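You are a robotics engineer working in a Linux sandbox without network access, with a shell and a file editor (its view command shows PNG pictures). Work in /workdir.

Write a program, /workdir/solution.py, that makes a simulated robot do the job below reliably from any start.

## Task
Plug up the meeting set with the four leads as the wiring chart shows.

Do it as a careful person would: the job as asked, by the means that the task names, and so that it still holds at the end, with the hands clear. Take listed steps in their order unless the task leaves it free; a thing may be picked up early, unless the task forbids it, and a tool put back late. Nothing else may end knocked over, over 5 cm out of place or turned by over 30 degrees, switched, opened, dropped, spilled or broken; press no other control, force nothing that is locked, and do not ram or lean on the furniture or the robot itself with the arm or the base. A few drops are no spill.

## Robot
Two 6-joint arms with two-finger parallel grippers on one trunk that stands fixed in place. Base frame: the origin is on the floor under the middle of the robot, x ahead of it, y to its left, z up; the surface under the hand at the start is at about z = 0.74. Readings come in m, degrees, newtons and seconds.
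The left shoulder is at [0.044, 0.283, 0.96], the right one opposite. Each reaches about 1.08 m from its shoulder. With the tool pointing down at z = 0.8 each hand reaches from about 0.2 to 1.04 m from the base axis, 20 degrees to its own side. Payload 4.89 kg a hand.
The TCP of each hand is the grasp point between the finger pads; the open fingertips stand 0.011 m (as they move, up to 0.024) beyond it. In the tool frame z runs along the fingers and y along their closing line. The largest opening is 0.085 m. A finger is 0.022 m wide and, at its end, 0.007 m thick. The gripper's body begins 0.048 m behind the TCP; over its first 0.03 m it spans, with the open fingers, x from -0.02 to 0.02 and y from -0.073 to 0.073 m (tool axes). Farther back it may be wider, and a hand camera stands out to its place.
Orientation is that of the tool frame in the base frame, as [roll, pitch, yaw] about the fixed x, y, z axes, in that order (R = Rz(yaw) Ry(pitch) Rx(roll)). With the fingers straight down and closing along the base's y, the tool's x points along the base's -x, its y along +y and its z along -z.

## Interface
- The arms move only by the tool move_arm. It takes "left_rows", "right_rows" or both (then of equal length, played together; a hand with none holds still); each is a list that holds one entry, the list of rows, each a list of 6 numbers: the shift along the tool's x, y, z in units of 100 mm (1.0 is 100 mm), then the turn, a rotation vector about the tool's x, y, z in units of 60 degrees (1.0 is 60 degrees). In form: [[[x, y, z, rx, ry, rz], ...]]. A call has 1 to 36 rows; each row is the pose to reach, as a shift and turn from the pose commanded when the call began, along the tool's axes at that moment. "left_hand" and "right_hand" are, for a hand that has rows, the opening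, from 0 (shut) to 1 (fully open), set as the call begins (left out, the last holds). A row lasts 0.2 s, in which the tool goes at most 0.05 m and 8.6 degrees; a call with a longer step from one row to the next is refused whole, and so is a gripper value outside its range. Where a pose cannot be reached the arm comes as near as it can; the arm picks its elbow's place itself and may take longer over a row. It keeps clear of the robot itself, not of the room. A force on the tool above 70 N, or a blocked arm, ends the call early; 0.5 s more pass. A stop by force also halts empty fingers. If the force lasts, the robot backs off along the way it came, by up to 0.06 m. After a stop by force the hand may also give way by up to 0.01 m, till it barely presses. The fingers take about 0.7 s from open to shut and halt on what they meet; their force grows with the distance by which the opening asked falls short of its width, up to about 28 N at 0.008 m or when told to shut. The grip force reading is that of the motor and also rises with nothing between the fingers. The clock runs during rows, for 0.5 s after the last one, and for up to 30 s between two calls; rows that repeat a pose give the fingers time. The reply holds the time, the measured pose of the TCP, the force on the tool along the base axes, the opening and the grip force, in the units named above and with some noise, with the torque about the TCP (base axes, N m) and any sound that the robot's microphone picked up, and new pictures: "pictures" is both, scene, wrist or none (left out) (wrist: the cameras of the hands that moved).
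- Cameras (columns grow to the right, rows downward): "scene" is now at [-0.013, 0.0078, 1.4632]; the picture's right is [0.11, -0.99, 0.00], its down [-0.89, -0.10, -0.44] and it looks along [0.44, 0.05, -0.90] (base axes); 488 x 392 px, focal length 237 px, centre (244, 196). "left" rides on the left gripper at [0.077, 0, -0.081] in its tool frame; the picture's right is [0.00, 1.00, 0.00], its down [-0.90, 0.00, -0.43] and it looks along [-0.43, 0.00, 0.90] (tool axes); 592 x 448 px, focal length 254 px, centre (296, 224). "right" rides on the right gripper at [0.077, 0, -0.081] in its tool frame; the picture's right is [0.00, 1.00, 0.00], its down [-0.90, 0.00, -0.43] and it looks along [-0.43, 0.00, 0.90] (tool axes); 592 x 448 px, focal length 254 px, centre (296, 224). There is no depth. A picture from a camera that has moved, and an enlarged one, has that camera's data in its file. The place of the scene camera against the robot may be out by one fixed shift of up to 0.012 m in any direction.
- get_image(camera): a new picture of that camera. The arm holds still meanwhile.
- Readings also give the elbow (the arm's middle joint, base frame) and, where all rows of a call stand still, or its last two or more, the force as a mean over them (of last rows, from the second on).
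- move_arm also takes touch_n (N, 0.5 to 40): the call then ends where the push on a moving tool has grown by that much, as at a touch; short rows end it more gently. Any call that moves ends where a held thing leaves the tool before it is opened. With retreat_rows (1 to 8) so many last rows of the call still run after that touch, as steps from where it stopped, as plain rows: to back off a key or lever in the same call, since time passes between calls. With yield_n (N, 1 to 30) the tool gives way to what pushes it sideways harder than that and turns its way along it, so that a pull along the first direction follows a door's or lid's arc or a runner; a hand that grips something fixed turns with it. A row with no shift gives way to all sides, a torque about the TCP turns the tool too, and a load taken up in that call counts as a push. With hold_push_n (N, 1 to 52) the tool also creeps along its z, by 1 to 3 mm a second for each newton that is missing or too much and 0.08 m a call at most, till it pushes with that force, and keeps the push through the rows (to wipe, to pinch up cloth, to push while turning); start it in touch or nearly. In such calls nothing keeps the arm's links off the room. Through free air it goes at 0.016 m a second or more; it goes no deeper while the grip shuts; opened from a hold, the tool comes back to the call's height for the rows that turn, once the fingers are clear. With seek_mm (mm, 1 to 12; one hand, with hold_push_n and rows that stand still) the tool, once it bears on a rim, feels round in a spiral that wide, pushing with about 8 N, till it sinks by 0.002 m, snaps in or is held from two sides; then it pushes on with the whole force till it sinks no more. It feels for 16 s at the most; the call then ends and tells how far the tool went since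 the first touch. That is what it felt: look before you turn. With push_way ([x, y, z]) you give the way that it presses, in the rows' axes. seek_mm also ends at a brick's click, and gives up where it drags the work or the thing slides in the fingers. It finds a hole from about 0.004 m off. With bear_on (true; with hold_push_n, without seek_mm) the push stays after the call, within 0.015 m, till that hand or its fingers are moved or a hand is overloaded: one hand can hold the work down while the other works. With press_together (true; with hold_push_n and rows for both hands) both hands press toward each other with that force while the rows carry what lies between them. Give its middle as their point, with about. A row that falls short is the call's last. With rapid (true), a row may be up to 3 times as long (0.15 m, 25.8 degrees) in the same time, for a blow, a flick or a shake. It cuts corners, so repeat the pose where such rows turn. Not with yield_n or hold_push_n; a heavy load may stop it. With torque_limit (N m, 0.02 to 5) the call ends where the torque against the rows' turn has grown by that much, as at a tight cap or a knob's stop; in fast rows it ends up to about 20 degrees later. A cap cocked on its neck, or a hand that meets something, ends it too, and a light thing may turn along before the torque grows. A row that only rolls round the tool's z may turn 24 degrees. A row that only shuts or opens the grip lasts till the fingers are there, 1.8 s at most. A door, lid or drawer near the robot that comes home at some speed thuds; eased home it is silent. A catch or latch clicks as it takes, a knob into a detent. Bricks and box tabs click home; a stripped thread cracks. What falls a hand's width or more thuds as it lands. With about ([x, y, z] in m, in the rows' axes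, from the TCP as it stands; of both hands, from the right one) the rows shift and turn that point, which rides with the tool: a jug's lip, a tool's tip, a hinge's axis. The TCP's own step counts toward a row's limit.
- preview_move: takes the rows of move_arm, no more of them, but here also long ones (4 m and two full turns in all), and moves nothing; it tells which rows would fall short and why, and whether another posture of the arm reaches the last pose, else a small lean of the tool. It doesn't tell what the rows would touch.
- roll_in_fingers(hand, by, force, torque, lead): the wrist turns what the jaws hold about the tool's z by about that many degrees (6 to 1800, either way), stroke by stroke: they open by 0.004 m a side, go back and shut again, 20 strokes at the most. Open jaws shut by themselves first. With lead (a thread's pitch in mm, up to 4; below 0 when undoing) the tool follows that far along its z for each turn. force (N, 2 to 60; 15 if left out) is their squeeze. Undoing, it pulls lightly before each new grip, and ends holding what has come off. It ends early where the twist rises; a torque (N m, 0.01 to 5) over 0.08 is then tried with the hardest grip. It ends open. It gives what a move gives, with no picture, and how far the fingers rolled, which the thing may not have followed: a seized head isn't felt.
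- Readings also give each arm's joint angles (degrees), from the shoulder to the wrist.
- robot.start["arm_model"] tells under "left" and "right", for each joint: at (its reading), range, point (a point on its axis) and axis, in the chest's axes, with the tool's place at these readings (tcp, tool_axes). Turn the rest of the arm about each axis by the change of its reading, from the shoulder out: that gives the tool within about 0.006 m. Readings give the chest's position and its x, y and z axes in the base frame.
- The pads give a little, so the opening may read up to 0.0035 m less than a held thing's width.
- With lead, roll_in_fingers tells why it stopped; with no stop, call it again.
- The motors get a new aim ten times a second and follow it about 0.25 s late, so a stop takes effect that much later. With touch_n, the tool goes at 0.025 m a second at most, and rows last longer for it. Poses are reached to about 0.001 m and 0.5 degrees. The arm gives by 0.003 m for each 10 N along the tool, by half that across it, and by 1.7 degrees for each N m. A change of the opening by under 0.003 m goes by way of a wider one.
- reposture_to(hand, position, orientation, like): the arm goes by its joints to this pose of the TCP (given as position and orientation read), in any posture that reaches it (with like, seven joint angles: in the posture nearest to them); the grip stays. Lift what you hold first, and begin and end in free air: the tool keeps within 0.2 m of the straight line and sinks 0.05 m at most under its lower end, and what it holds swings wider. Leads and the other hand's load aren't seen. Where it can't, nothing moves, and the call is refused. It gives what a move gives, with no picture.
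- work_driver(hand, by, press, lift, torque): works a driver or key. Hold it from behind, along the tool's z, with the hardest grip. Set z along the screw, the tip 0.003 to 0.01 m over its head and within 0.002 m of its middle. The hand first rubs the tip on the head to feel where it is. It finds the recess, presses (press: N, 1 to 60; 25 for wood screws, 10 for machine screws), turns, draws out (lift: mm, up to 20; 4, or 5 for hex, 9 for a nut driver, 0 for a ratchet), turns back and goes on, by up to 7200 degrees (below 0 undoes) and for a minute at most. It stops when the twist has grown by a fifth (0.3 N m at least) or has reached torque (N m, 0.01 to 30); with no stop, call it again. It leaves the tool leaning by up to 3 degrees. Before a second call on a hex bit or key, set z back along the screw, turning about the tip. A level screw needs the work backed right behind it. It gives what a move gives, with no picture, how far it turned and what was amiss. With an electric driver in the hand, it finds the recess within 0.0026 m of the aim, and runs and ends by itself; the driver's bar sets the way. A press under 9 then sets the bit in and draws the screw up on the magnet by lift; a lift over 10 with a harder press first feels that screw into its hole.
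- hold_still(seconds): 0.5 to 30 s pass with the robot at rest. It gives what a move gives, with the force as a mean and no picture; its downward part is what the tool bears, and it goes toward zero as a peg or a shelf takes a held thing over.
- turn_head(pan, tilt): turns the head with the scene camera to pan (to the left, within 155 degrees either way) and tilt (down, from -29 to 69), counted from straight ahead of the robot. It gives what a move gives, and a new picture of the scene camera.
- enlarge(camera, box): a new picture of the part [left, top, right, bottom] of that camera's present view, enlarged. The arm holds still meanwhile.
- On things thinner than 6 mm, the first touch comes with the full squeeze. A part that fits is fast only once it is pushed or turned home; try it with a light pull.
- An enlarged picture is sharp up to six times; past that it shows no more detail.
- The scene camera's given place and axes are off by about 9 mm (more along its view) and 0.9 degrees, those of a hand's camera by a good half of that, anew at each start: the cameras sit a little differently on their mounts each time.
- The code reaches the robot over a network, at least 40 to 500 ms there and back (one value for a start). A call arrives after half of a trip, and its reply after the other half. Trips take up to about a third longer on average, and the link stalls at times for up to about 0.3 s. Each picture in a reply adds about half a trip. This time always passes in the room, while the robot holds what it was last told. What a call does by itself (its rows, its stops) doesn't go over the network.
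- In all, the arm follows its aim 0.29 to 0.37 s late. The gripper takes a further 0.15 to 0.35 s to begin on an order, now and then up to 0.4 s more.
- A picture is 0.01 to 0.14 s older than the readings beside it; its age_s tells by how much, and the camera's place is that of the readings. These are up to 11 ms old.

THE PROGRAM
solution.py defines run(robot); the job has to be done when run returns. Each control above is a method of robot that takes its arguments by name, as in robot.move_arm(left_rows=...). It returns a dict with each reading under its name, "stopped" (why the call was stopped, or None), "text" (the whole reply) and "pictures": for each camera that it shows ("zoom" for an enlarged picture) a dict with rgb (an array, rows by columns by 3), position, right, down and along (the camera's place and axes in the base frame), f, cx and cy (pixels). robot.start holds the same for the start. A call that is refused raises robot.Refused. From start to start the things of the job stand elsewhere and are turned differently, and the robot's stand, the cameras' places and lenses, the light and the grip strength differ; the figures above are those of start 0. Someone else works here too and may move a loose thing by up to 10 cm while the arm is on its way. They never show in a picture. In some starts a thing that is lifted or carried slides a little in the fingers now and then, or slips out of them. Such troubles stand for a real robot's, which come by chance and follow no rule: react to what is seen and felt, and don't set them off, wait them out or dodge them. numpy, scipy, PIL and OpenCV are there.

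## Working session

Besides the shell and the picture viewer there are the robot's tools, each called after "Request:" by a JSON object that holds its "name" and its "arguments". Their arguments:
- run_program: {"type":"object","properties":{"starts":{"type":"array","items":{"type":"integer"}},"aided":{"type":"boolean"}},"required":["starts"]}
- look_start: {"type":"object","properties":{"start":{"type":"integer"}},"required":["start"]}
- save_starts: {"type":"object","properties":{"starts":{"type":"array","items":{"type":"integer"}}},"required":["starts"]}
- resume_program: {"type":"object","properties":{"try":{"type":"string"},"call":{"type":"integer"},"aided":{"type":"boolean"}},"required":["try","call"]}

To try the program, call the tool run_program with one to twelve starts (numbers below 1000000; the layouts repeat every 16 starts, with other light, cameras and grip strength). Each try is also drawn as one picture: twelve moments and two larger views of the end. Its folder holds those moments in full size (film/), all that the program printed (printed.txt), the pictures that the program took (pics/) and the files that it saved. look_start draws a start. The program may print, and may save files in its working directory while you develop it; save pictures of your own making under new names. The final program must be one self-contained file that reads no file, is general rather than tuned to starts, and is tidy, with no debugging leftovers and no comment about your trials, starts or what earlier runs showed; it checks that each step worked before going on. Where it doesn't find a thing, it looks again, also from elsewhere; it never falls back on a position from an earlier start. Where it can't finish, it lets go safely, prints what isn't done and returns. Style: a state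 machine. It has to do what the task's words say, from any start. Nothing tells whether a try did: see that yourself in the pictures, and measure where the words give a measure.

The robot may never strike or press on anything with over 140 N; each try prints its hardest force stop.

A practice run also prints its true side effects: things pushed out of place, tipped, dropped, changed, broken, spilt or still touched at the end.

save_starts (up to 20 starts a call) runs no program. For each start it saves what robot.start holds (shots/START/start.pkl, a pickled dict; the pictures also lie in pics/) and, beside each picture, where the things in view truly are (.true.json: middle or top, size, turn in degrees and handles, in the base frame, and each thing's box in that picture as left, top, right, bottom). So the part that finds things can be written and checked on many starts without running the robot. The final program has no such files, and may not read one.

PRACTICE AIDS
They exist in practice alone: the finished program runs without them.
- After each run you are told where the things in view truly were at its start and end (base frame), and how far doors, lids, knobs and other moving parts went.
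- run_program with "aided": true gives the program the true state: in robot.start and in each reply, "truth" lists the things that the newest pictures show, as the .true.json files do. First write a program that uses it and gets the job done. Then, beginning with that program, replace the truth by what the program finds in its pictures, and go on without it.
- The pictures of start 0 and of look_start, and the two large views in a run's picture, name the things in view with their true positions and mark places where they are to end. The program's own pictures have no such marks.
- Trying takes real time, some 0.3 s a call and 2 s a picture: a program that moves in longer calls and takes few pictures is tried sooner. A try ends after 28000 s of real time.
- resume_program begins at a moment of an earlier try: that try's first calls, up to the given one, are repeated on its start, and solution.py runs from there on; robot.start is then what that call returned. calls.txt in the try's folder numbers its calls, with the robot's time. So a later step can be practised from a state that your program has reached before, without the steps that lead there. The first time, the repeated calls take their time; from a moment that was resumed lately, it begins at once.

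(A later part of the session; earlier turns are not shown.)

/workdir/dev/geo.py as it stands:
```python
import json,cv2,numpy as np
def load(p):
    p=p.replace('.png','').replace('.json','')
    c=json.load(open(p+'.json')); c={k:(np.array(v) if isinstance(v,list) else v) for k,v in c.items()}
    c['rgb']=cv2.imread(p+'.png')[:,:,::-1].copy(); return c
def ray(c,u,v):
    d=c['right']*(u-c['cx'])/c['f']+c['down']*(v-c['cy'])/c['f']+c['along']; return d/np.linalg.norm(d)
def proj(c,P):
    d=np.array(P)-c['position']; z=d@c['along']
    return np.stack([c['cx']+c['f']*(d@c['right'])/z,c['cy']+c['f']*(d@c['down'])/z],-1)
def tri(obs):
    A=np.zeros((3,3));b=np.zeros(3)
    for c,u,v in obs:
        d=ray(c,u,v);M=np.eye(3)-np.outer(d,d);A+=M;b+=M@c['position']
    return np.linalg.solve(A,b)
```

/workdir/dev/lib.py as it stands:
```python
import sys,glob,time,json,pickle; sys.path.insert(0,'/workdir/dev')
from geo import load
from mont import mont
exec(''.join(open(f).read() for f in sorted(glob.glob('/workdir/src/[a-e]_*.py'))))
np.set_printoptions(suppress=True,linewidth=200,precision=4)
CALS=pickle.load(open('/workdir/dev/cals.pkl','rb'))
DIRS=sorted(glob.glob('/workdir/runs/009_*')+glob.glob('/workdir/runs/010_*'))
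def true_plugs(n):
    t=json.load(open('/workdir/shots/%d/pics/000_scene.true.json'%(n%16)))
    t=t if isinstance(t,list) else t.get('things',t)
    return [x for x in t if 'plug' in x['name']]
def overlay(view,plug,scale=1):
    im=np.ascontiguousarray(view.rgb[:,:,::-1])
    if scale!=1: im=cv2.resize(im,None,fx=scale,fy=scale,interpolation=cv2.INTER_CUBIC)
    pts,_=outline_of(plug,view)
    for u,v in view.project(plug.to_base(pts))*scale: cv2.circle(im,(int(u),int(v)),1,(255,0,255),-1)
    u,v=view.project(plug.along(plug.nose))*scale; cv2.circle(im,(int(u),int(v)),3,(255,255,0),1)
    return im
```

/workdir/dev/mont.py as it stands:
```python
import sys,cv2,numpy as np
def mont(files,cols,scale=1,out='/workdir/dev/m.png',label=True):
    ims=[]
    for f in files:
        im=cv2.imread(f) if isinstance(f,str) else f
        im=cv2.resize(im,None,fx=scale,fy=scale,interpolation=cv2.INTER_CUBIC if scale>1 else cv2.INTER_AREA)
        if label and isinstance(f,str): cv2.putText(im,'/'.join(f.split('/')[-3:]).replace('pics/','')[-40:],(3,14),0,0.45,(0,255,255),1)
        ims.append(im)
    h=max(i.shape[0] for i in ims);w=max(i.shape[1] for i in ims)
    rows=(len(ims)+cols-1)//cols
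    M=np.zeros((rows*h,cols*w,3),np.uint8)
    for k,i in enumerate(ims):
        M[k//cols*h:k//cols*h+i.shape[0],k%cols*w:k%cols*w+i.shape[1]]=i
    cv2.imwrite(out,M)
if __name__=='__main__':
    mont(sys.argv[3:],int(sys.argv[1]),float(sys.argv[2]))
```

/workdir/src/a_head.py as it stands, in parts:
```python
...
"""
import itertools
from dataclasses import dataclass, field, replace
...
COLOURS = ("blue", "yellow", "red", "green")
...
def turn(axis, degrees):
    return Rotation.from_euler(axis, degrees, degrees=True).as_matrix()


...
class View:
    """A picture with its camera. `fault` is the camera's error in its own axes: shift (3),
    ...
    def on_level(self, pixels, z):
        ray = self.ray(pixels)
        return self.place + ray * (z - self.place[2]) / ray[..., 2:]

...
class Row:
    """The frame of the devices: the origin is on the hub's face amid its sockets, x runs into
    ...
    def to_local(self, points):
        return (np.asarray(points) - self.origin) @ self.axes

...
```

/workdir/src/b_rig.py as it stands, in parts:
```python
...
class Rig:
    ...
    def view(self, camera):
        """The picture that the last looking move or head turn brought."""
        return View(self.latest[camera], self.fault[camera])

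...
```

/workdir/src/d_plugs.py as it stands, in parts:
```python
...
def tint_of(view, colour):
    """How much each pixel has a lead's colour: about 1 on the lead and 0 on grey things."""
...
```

View /workdir/dev/m.png

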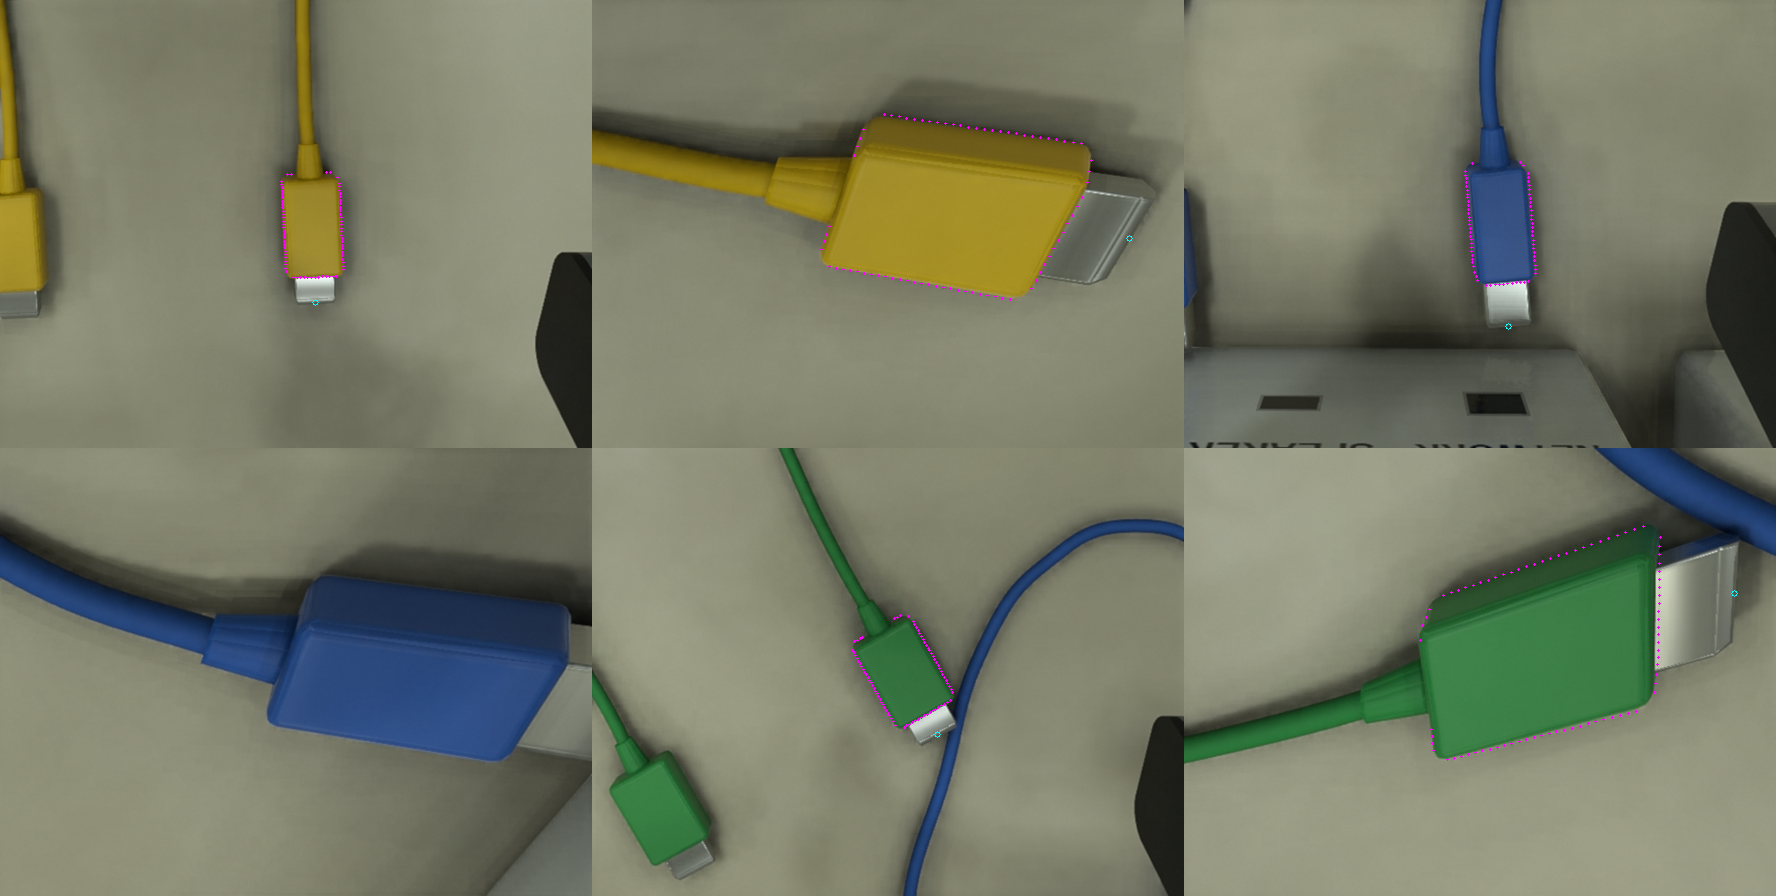

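```bash
cd /workdir && cat > src/e_chart.py <<'E'
# ---------------------------------------------------------------- reading the chart

def read_chart(view, row):
    """The lead's colour for each socket, or None. The chart draws the devices in the order in
    which they stand, so a line across its eight upright strokes meets the colours in turn."""
    pixels = np.stack(np.meshgrid(np.arange(view.size[0]), np.arange(view.size[1])), -1) + 0.5
    beyond_row = row.to_local(view.on_level(pixels, row.table))[..., 0] > 0.08
    strokes = np.stack([cv2.morphologyEx(tint_of(view, colour), cv2.MORPH_TOPHAT, np.ones((1, 21), np.uint8))
                        for colour in COLOURS]) * beyond_row
    colour_at = np.where(strokes.max(0) > 0.3, strokes.argmax(0) + 1, 0).astype(np.uint8)
    pale = view.rgb.min(2)
    paper = pale > 0.6 * np.percentile(pale, 90)
    columns = np.arange(view.size[0])
    votes = Counter()
    for slope, level in itertools.product(np.arange(-0.3, 0.31, 0.05), range(0, view.size[1], 2)):
        rows = np.clip(np.round(level + slope * (columns - view.size[0] / 2)).astype(int), 0, view.size[1] - 1)
        line = colour_at[rows, columns]
        starts = np.flatnonzero((line[1:] != line[:-1]) & (line[1:] > 0)) + 1
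        for first in range(len(starts) - 7):
            met = starts[first:first + 8]
            twice_each = np.all(np.bincount(line[met], minlength=5)[1:] == 2)
            if twice_each and np.diff(met).min() > 5 and paper[rows, columns][met[0]:met[-1]].mean() > 0.6:
                votes[tuple(COLOURS[k - 1] for k in line[met])] += 1
    if not votes:
        return None
    wiring, count = votes.most_common(1)[0]
    return wiring if count >= 10 and count > 0.8 * sum(votes.values()) else None


E
sed -i 's/^import itertools$/import itertools\nfrom collections import Counter/' src/a_head.py
cat > dev/t_chart.py <<'E'
from lib import *
import lib,inspect
exec(open('/workdir/src/e_chart.py').read().replace("    if not votes:","    print([(''.join(c[0] for c in k),v) for k,v in votes.most_common(3)],end=' ')\n    if not votes:"))
for d in DIRS:
    t=time.time()
    r=read_chart(View(load(d+'/pics/004_zoom.png')),Row(*CALS[d,'left'][1:])); print(r is not None,'%.1f'%(time.time()-t))
E
cd dev && python3 t_chart.py; cd ..; python3 - <<'E'
import pickle
s=pickle.load(open('/workdir/shots/0/start.pkl','rb'))
print(s.keys())
import json
m=s['arm_model']
print(json.dumps(m['left'],default=lambda x:x.tolist())[:1500])
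E
grep -v '^\[' runs/007_start0/printed.txt | head -40 | cut -c1-220
```

```text
[('bybyrgrg', 111), ('bbyyrgrg', 2)] True 0.3
[('bybyrgrg', 126), ('ybyrgrgb', 18), ('bybyrrgg', 2)] True 0.3
[('bybyrgrg', 119), ('ybyrgrgb', 7), ('bbyyrgrg', 4)] True 0.3
[('bybyrgrg', 124), ('ybyrgrgb', 8), ('bbyyrgrg', 2)] True 0.3
[('bybyrgrg', 123), ('bybyrrgg', 3)] True 0.5
[('bybyrgrg', 130), ('ybyrgrgb', 2)] True 0.5
[('bybyrgrg', 122), ('bybyrrgg', 1)] True 0.5
[('bybyrgrg', 116), ('ybyrgrgb', 12), ('bybyrrgg', 2)] True 0.5
[('bybyrgrg', 131), ('ybyrgrgb', 14), ('bybyrrgg', 4)] True 0.5
[('bybyrgrg', 116), ('ybyrgrgb', 6), ('bybyrrgg', 2)] True 0.4
[('bybyrgrg', 121), ('ybyrgrgb', 12), ('bybyrrgg', 3)] True 0.4
[('bybyrgrg', 111), ('ybyrgrgb', 12), ('bybyrrgg', 1)] True 0.4
[('bybyrgrg', 107), ('ybyrgrgb', 16), ('bybyrrgg', 4)] True 0.4
[('bybyrgrg', 116), ('bybyrrgg', 3), ('bbyyrgrg', 1)] True 0.4
[('bybyrgrg', 115), ('ybyrgrgb', 12), ('bbyyrgrg', 3)] True 0.3
[('bybyrgrg', 113), ('ybyrgrgb', 6), ('bbyyrgrg', 2)] True 0.3
dict_keys(['stopped', 'text', 't', 'left_position', 'left_orientation', 'left_ft_force', 'left_ft_torque', 'left_gripper_width', 'left_finger_force', 'left_joint angles', 'left_elbow', 'right_position', 'right_orientation', 'right_ft_force', 'right_ft_torque', 'right_gripper_width', 'right_finger_force', 'right_joint angles', 'right_elbow', 'chest position', 'chest axes', 'head pan, tilt', 'pictures', 'arm_model'])
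{"at": [6.78, -2.27, 0.0, 101.87, 99.6, 89.99, 6.78], "range": [[-170.0, 170.0], [-95.0, 112.0], [0.0, 0.0], [2.0, 164.0], [-66.0, 273.0], [-170.0, 170.0], [-175.0, 175.0]], "point": [[0.06, 0.42, 0.0], [0.0437, 0.283, 0.0], [0.0437, 0.283, 0.0], [0.0424, 0.415, 0.4247], [0.4263, 0.3694, 0.3593], [0.4113, 0.2433, 0.3593], [0.5106, 0.2315, 0.2593]], "axis": [[0.0, 0.0, -1.0], [0.1181, 0.993, 0.0], [0.0, 0.0, 0.0], [0.1181, 0.993, 0.0], [-0.1181, -0.993, 0.0], [0.993, -0.1181, 0.0], [0.0, 0.0001, 1.0]], "slides": [false, false, false, false, false, false, false], "tcp": [0.5106, 0.2314, 0.1173], "tool_axes": [[-1.0, 0.0001, 0.0], [0.0001, 1.0, -0.0001], [0.0, -0.0001, -1.0]]}
2.6 right go [ 0.4 -0.4  1. ] -> [0.3973, -0.3992, 1.0022] [179.8, 0.1, -180.0] F [1.4, -0.7, 0.3] T [0.02, -0.04, -0.02] w 0.085 0.0 None
5.5 left go [0.3321 0.1897 0.8175] -> [0.3334, 0.1901, 0.8187] [179.9, 14.9, -177.3] F [-0.4, 0.1, 0.5] T [0.03, -0.03, 0.01] w 0.0341 0.1 None
8.3 left go [0.3321 0.1897 0.7675] -> [0.331, 0.1898, 0.766] [-180.0, 14.8, -176.8] F [0.6, 0.3, -0.2] T [0.01, 0.02, 0.0] w 0.0341 0.0 None
10.1 left go [0.3321 0.1897 0.7675] -> [0.3321, 0.1889, 0.767] [179.9, 15.3, -176.8] F [0.6, 0.6, -0.4] T [0.03, -0.03, -0.01] w 0.0341 0.1 None
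12.2 left rel [0. 0. 0.] {'pictures': 'wrist'} -> [0.3321, 0.1889, 0.7671] [179.9, 15.3, -176.8] F [0.1, 0.4, 0.1] T [0.0, 0.02, -0.01] w 0.0167 27.3 None
     truth {'name': 'yellow lead', 'centre': [0.237, 0.23, 0.743], 'corners': [[0.188, 0.263, 0.742], [0.187, 0.2, 0.742], [0.318, 0.188, 0.746], [0.312, 0.278, 0.745]], 'top_z': 0.746}
     truth {'name': 'yellow plug', 'centre': [0.335, 0.28, 0.745], 'size': [0.017, 0.011, 0.049], 'yaw': -87.0, 'tilt': 90, 'foot_top_z': [0.74, 0.751]}
     truth {'name': 'yellow plug', 'centre': [0.34, 0.189, 0.746], 'size': [0.017, 0.011, 0.049], 'yaw': -87.0, 'tilt': 90, 'foot_top_z': [0.74, 0.751]}
15.3 left go [0.3321 0.1897 0.8175] -> [0.3316, 0.1904, 0.8179] [-179.9, 15.0, -177.2] F [-0.2, -0.3, -0.2] T [0.0, -0.02, -0.01] w 0.0167 28.0 None
     truth {'name': 'yellow lead', 'centre': [0.238, 0.228, 0.76], 'corners': [[0.193, 0.263, 0.743], [0.188, 0.201, 0.756], [0.317, 0.19, 0.797], [0.312, 0.278, 0.746]], 'top_z': 0.797}
     truth {'name': 'yellow plug', 'centre': [0.335, 0.28, 0.745], 'size': [0.017, 0.011, 0.049], 'yaw': -87.0, 'tilt': 90, 'foot_top_z': [0.74, 0.751]}
     truth {'name': 'yellow plug', 'centre': [0.34, 0.191, 0.797], 'size': [0.017, 0.011, 0.049], 'yaw': -88.0, 'tilt': 90, 'foot_top_z': [0.791, 0.802]}
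18.7 left go [0.3876 0.049  0.804 ] -> [0.388, 0.0481, 0.8034] [-179.7, 14.9, -180.0] F [-1.0, -0.6, -0.4] T [0.0, 0.0, 0.02] w 0.0167 27.5 None
     truth {'name': 'yellow lead', 'centre': [0.288, 0.126, 0.754], 'corners': [[0.249, 0.163, 0.742], [0.271, 0.072, 0.757], [0.374, 0.048, 0.782], [0.327, 0.25, 0.746]], 'top_z': 0.782}
     truth {'name': 'yellow plug', 'centre': [0.34, 0.268, 0.745], 'size': [0.017, 0.011, 0.049], 'yaw': -36.0, 'tilt': 90, 'foot_top_z': [0.74, 0.751]}
     truth {'name': 'yellow plug', 'centre': [0.396, 0.048, 0.782], 'size': [0.017, 0.011, 0.049], 'yaw': -90.0, 'tilt': 90, 'foot_top_z': [0.776, 0.788]}
20.8 left go [0.4076 0.049  0.794 ] -> [0.4076, 0.049, 0.7953] [179.7, 15.3, 179.9] F [-0.3, -0.3, -0.5] T [0.01, -0.04, 0.0] w 0.0167 27.9 None
22.6 left go [0.4076 0.049  0.794 ] -> [0.4075, 0.0491, 0.7942] [-180.0, 14.8, -179.7] F [0.2, 0.0, 0.6] T [0.04, 0.02, 0.02] w 0.0167 27.4 None
24.3 left go [0.4076 0.049  0.794 ] -> [0.4077, 0.0493, 0.793] [180.0, 14.8, 179.8] F [-0.4, -0.3, -0.2] T [0.01, -0.01, 0.0] w 0.0167 27.9 None
     truth {'name': 'yellow lead', 'centre': [0.299, 0.122, 0.751], 'corners': [[0.256, 0.156, 0.742], [0.287, 0.067, 0.754], [0.393, 0.049, 0.772], [0.328, 0.247, 0.746]], 'top_z': 0.772}
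     truth {'name': 'yellow plug', 'centre': [0.34, 0.266, 0.745], 'size': [0.017, 0.011, 0.049], 'yaw': -33.0, 'tilt': 90, 'foot_top_z': [0.74, 0.751]}
     truth {'name': 'yellow plug', 'centre': [0.416, 0.049, 0.772], 'size': [0.017, 0.011, 0.049], 'yaw': -90.0, 'tilt': 90, 'foot_top_z': [0.766, 0.777]}
26.4 left rel [-0.      0.0003 -0.    ] {} -> [0.4077, 0.0493, 0.7931] [180.0, 14.8, 179.8] F [-0.4, 0.2, -0.5] T [-0.01, -0.01, 0.0] w 0.0167 27.8 None
27.9 left rel [-0.      0.0003 -0.    ] {} -> [0.4076, 0.0501, 0.7939] [180.0, 14.8, 179.8] F [0.4, -0.5, 0.0] T [0.01, 0.0, -0.06] w 0.0167 27.3 None
29.4 left rel [-0.      0.0003 -0.    ] {} -> [0.4076, 0.0501, 0.7939] [180.0, 14.8, 179.8] F [0.6, -0.1, -0.3] T [0.03, 0.0, 0.02] w 0.0167 27.5 None
30.9 left rel [-0.      0.0003 -0.    ] {} -> [0.4076, 0.0501, 0.7939] [180.0, 14.8, 179.8] F [0.1, 0.6, -0.1] T [-0.04, 0.01, -0.02] w 0.0167 27.8 None
32.5 left rel [ 0.     -0.0003  0.    ] {} -> [0.4076, 0.0512, 0.7939] [180.0, 14.8, 179.8] F [-0.2, -0.5, 0.3] T [0.01, 0.04, 0.01] w 0.0167 27.8 None
34.0 left rel [ 0.     -0.0003  0.    ] {} -> [0.4075, 0.05, 0.7938] [180.0, 14.8, 179.8] F [0.1, -0.4, 0.4] T [-0.01, 0.03, 0.0] w 0.0167 28.1 None
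35.5 left rel [ 0.     -0.0003  0.    ] {} -> [0.4076, 0.05, 0.7939] [180.0, 14.8, 179.8] F [0.2, 0.4, -0.7] T [0.02, 0.02, 0.03] w 0.0167 28.1 None
37.0 left rel [ 0.     -0.0003  0.    ] {} -> [0.4086, 0.0504, 0.7939] [180.0, 14.8, 179.8] F [1.0, 0.1, 0.3] T [0.01, 0.04, -0.01] w 0.0167 27.0 None
40.2 right go [ 0.41 -0.06  0.8 ] -> [0.4097, -0.1355, 0.8427] [172.3, 35.6, -114.0] F [-4.9, -1.4, 1.5] T [-0.05, -0.03, -0.19] w 0.085 0.1 stopped in row 13 (right hand): the force on the tool passed its limit at 70 N 
     | stops so far: 1, the hardest at 70 N
     | stopped in row 13 (right hand): the force on the tool passed its limit at 70 N (the readings are from after the stop); the commanded pose is now the measured one
42.8 left go [0.4076 0.049  0.794 ] -> [0.4077, 0.0484, 0.7936] [180.0, 14.8, 179.7] F [0.4, 0.2, 0.0] T [0.03, -0.01, 0.02] w 0.0167 27.8 None
     | stops so far: 1, the hardest at 70 N
45.5 left rel [ 0.025 -0.     0.   ] {'touch_n': 6, 'pictures': 'wrist'} -> [0.4214, 0.0491, 0.7935] [180.0, 15.0, 179.8] F [3.2, -0.3, -0.4] T [0.01, -0.03, 0.01] w 0.0167 27.9 stopped in row 9 (left hand): the force on
     | stops so far: 1, the hardest at 70 N
     | stopped in row 9 (left hand): the force on the tool changed by as much as was asked; the commanded pose now lies on the row's line, as far along as the tool got
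     truth {'name': 'yellow lead', 'centre': [0.308, 0.119, 0.752], 'corners': [[0.262, 0.15, 0.743], [0.3, 0.064, 0.755], [0.407, 0.049, 0.772], [0.329, 0.245, 0.746]], 'top_z': 0.772}
     truth {'name': 'yellow plug', 'centre': [0.341, 0.265, 0.745], 'size': [0.017, 0.011, 0.049], 'yaw': -31.0, 'tilt': 90, 'foot_top_z': [0.74, 0.751]}
```

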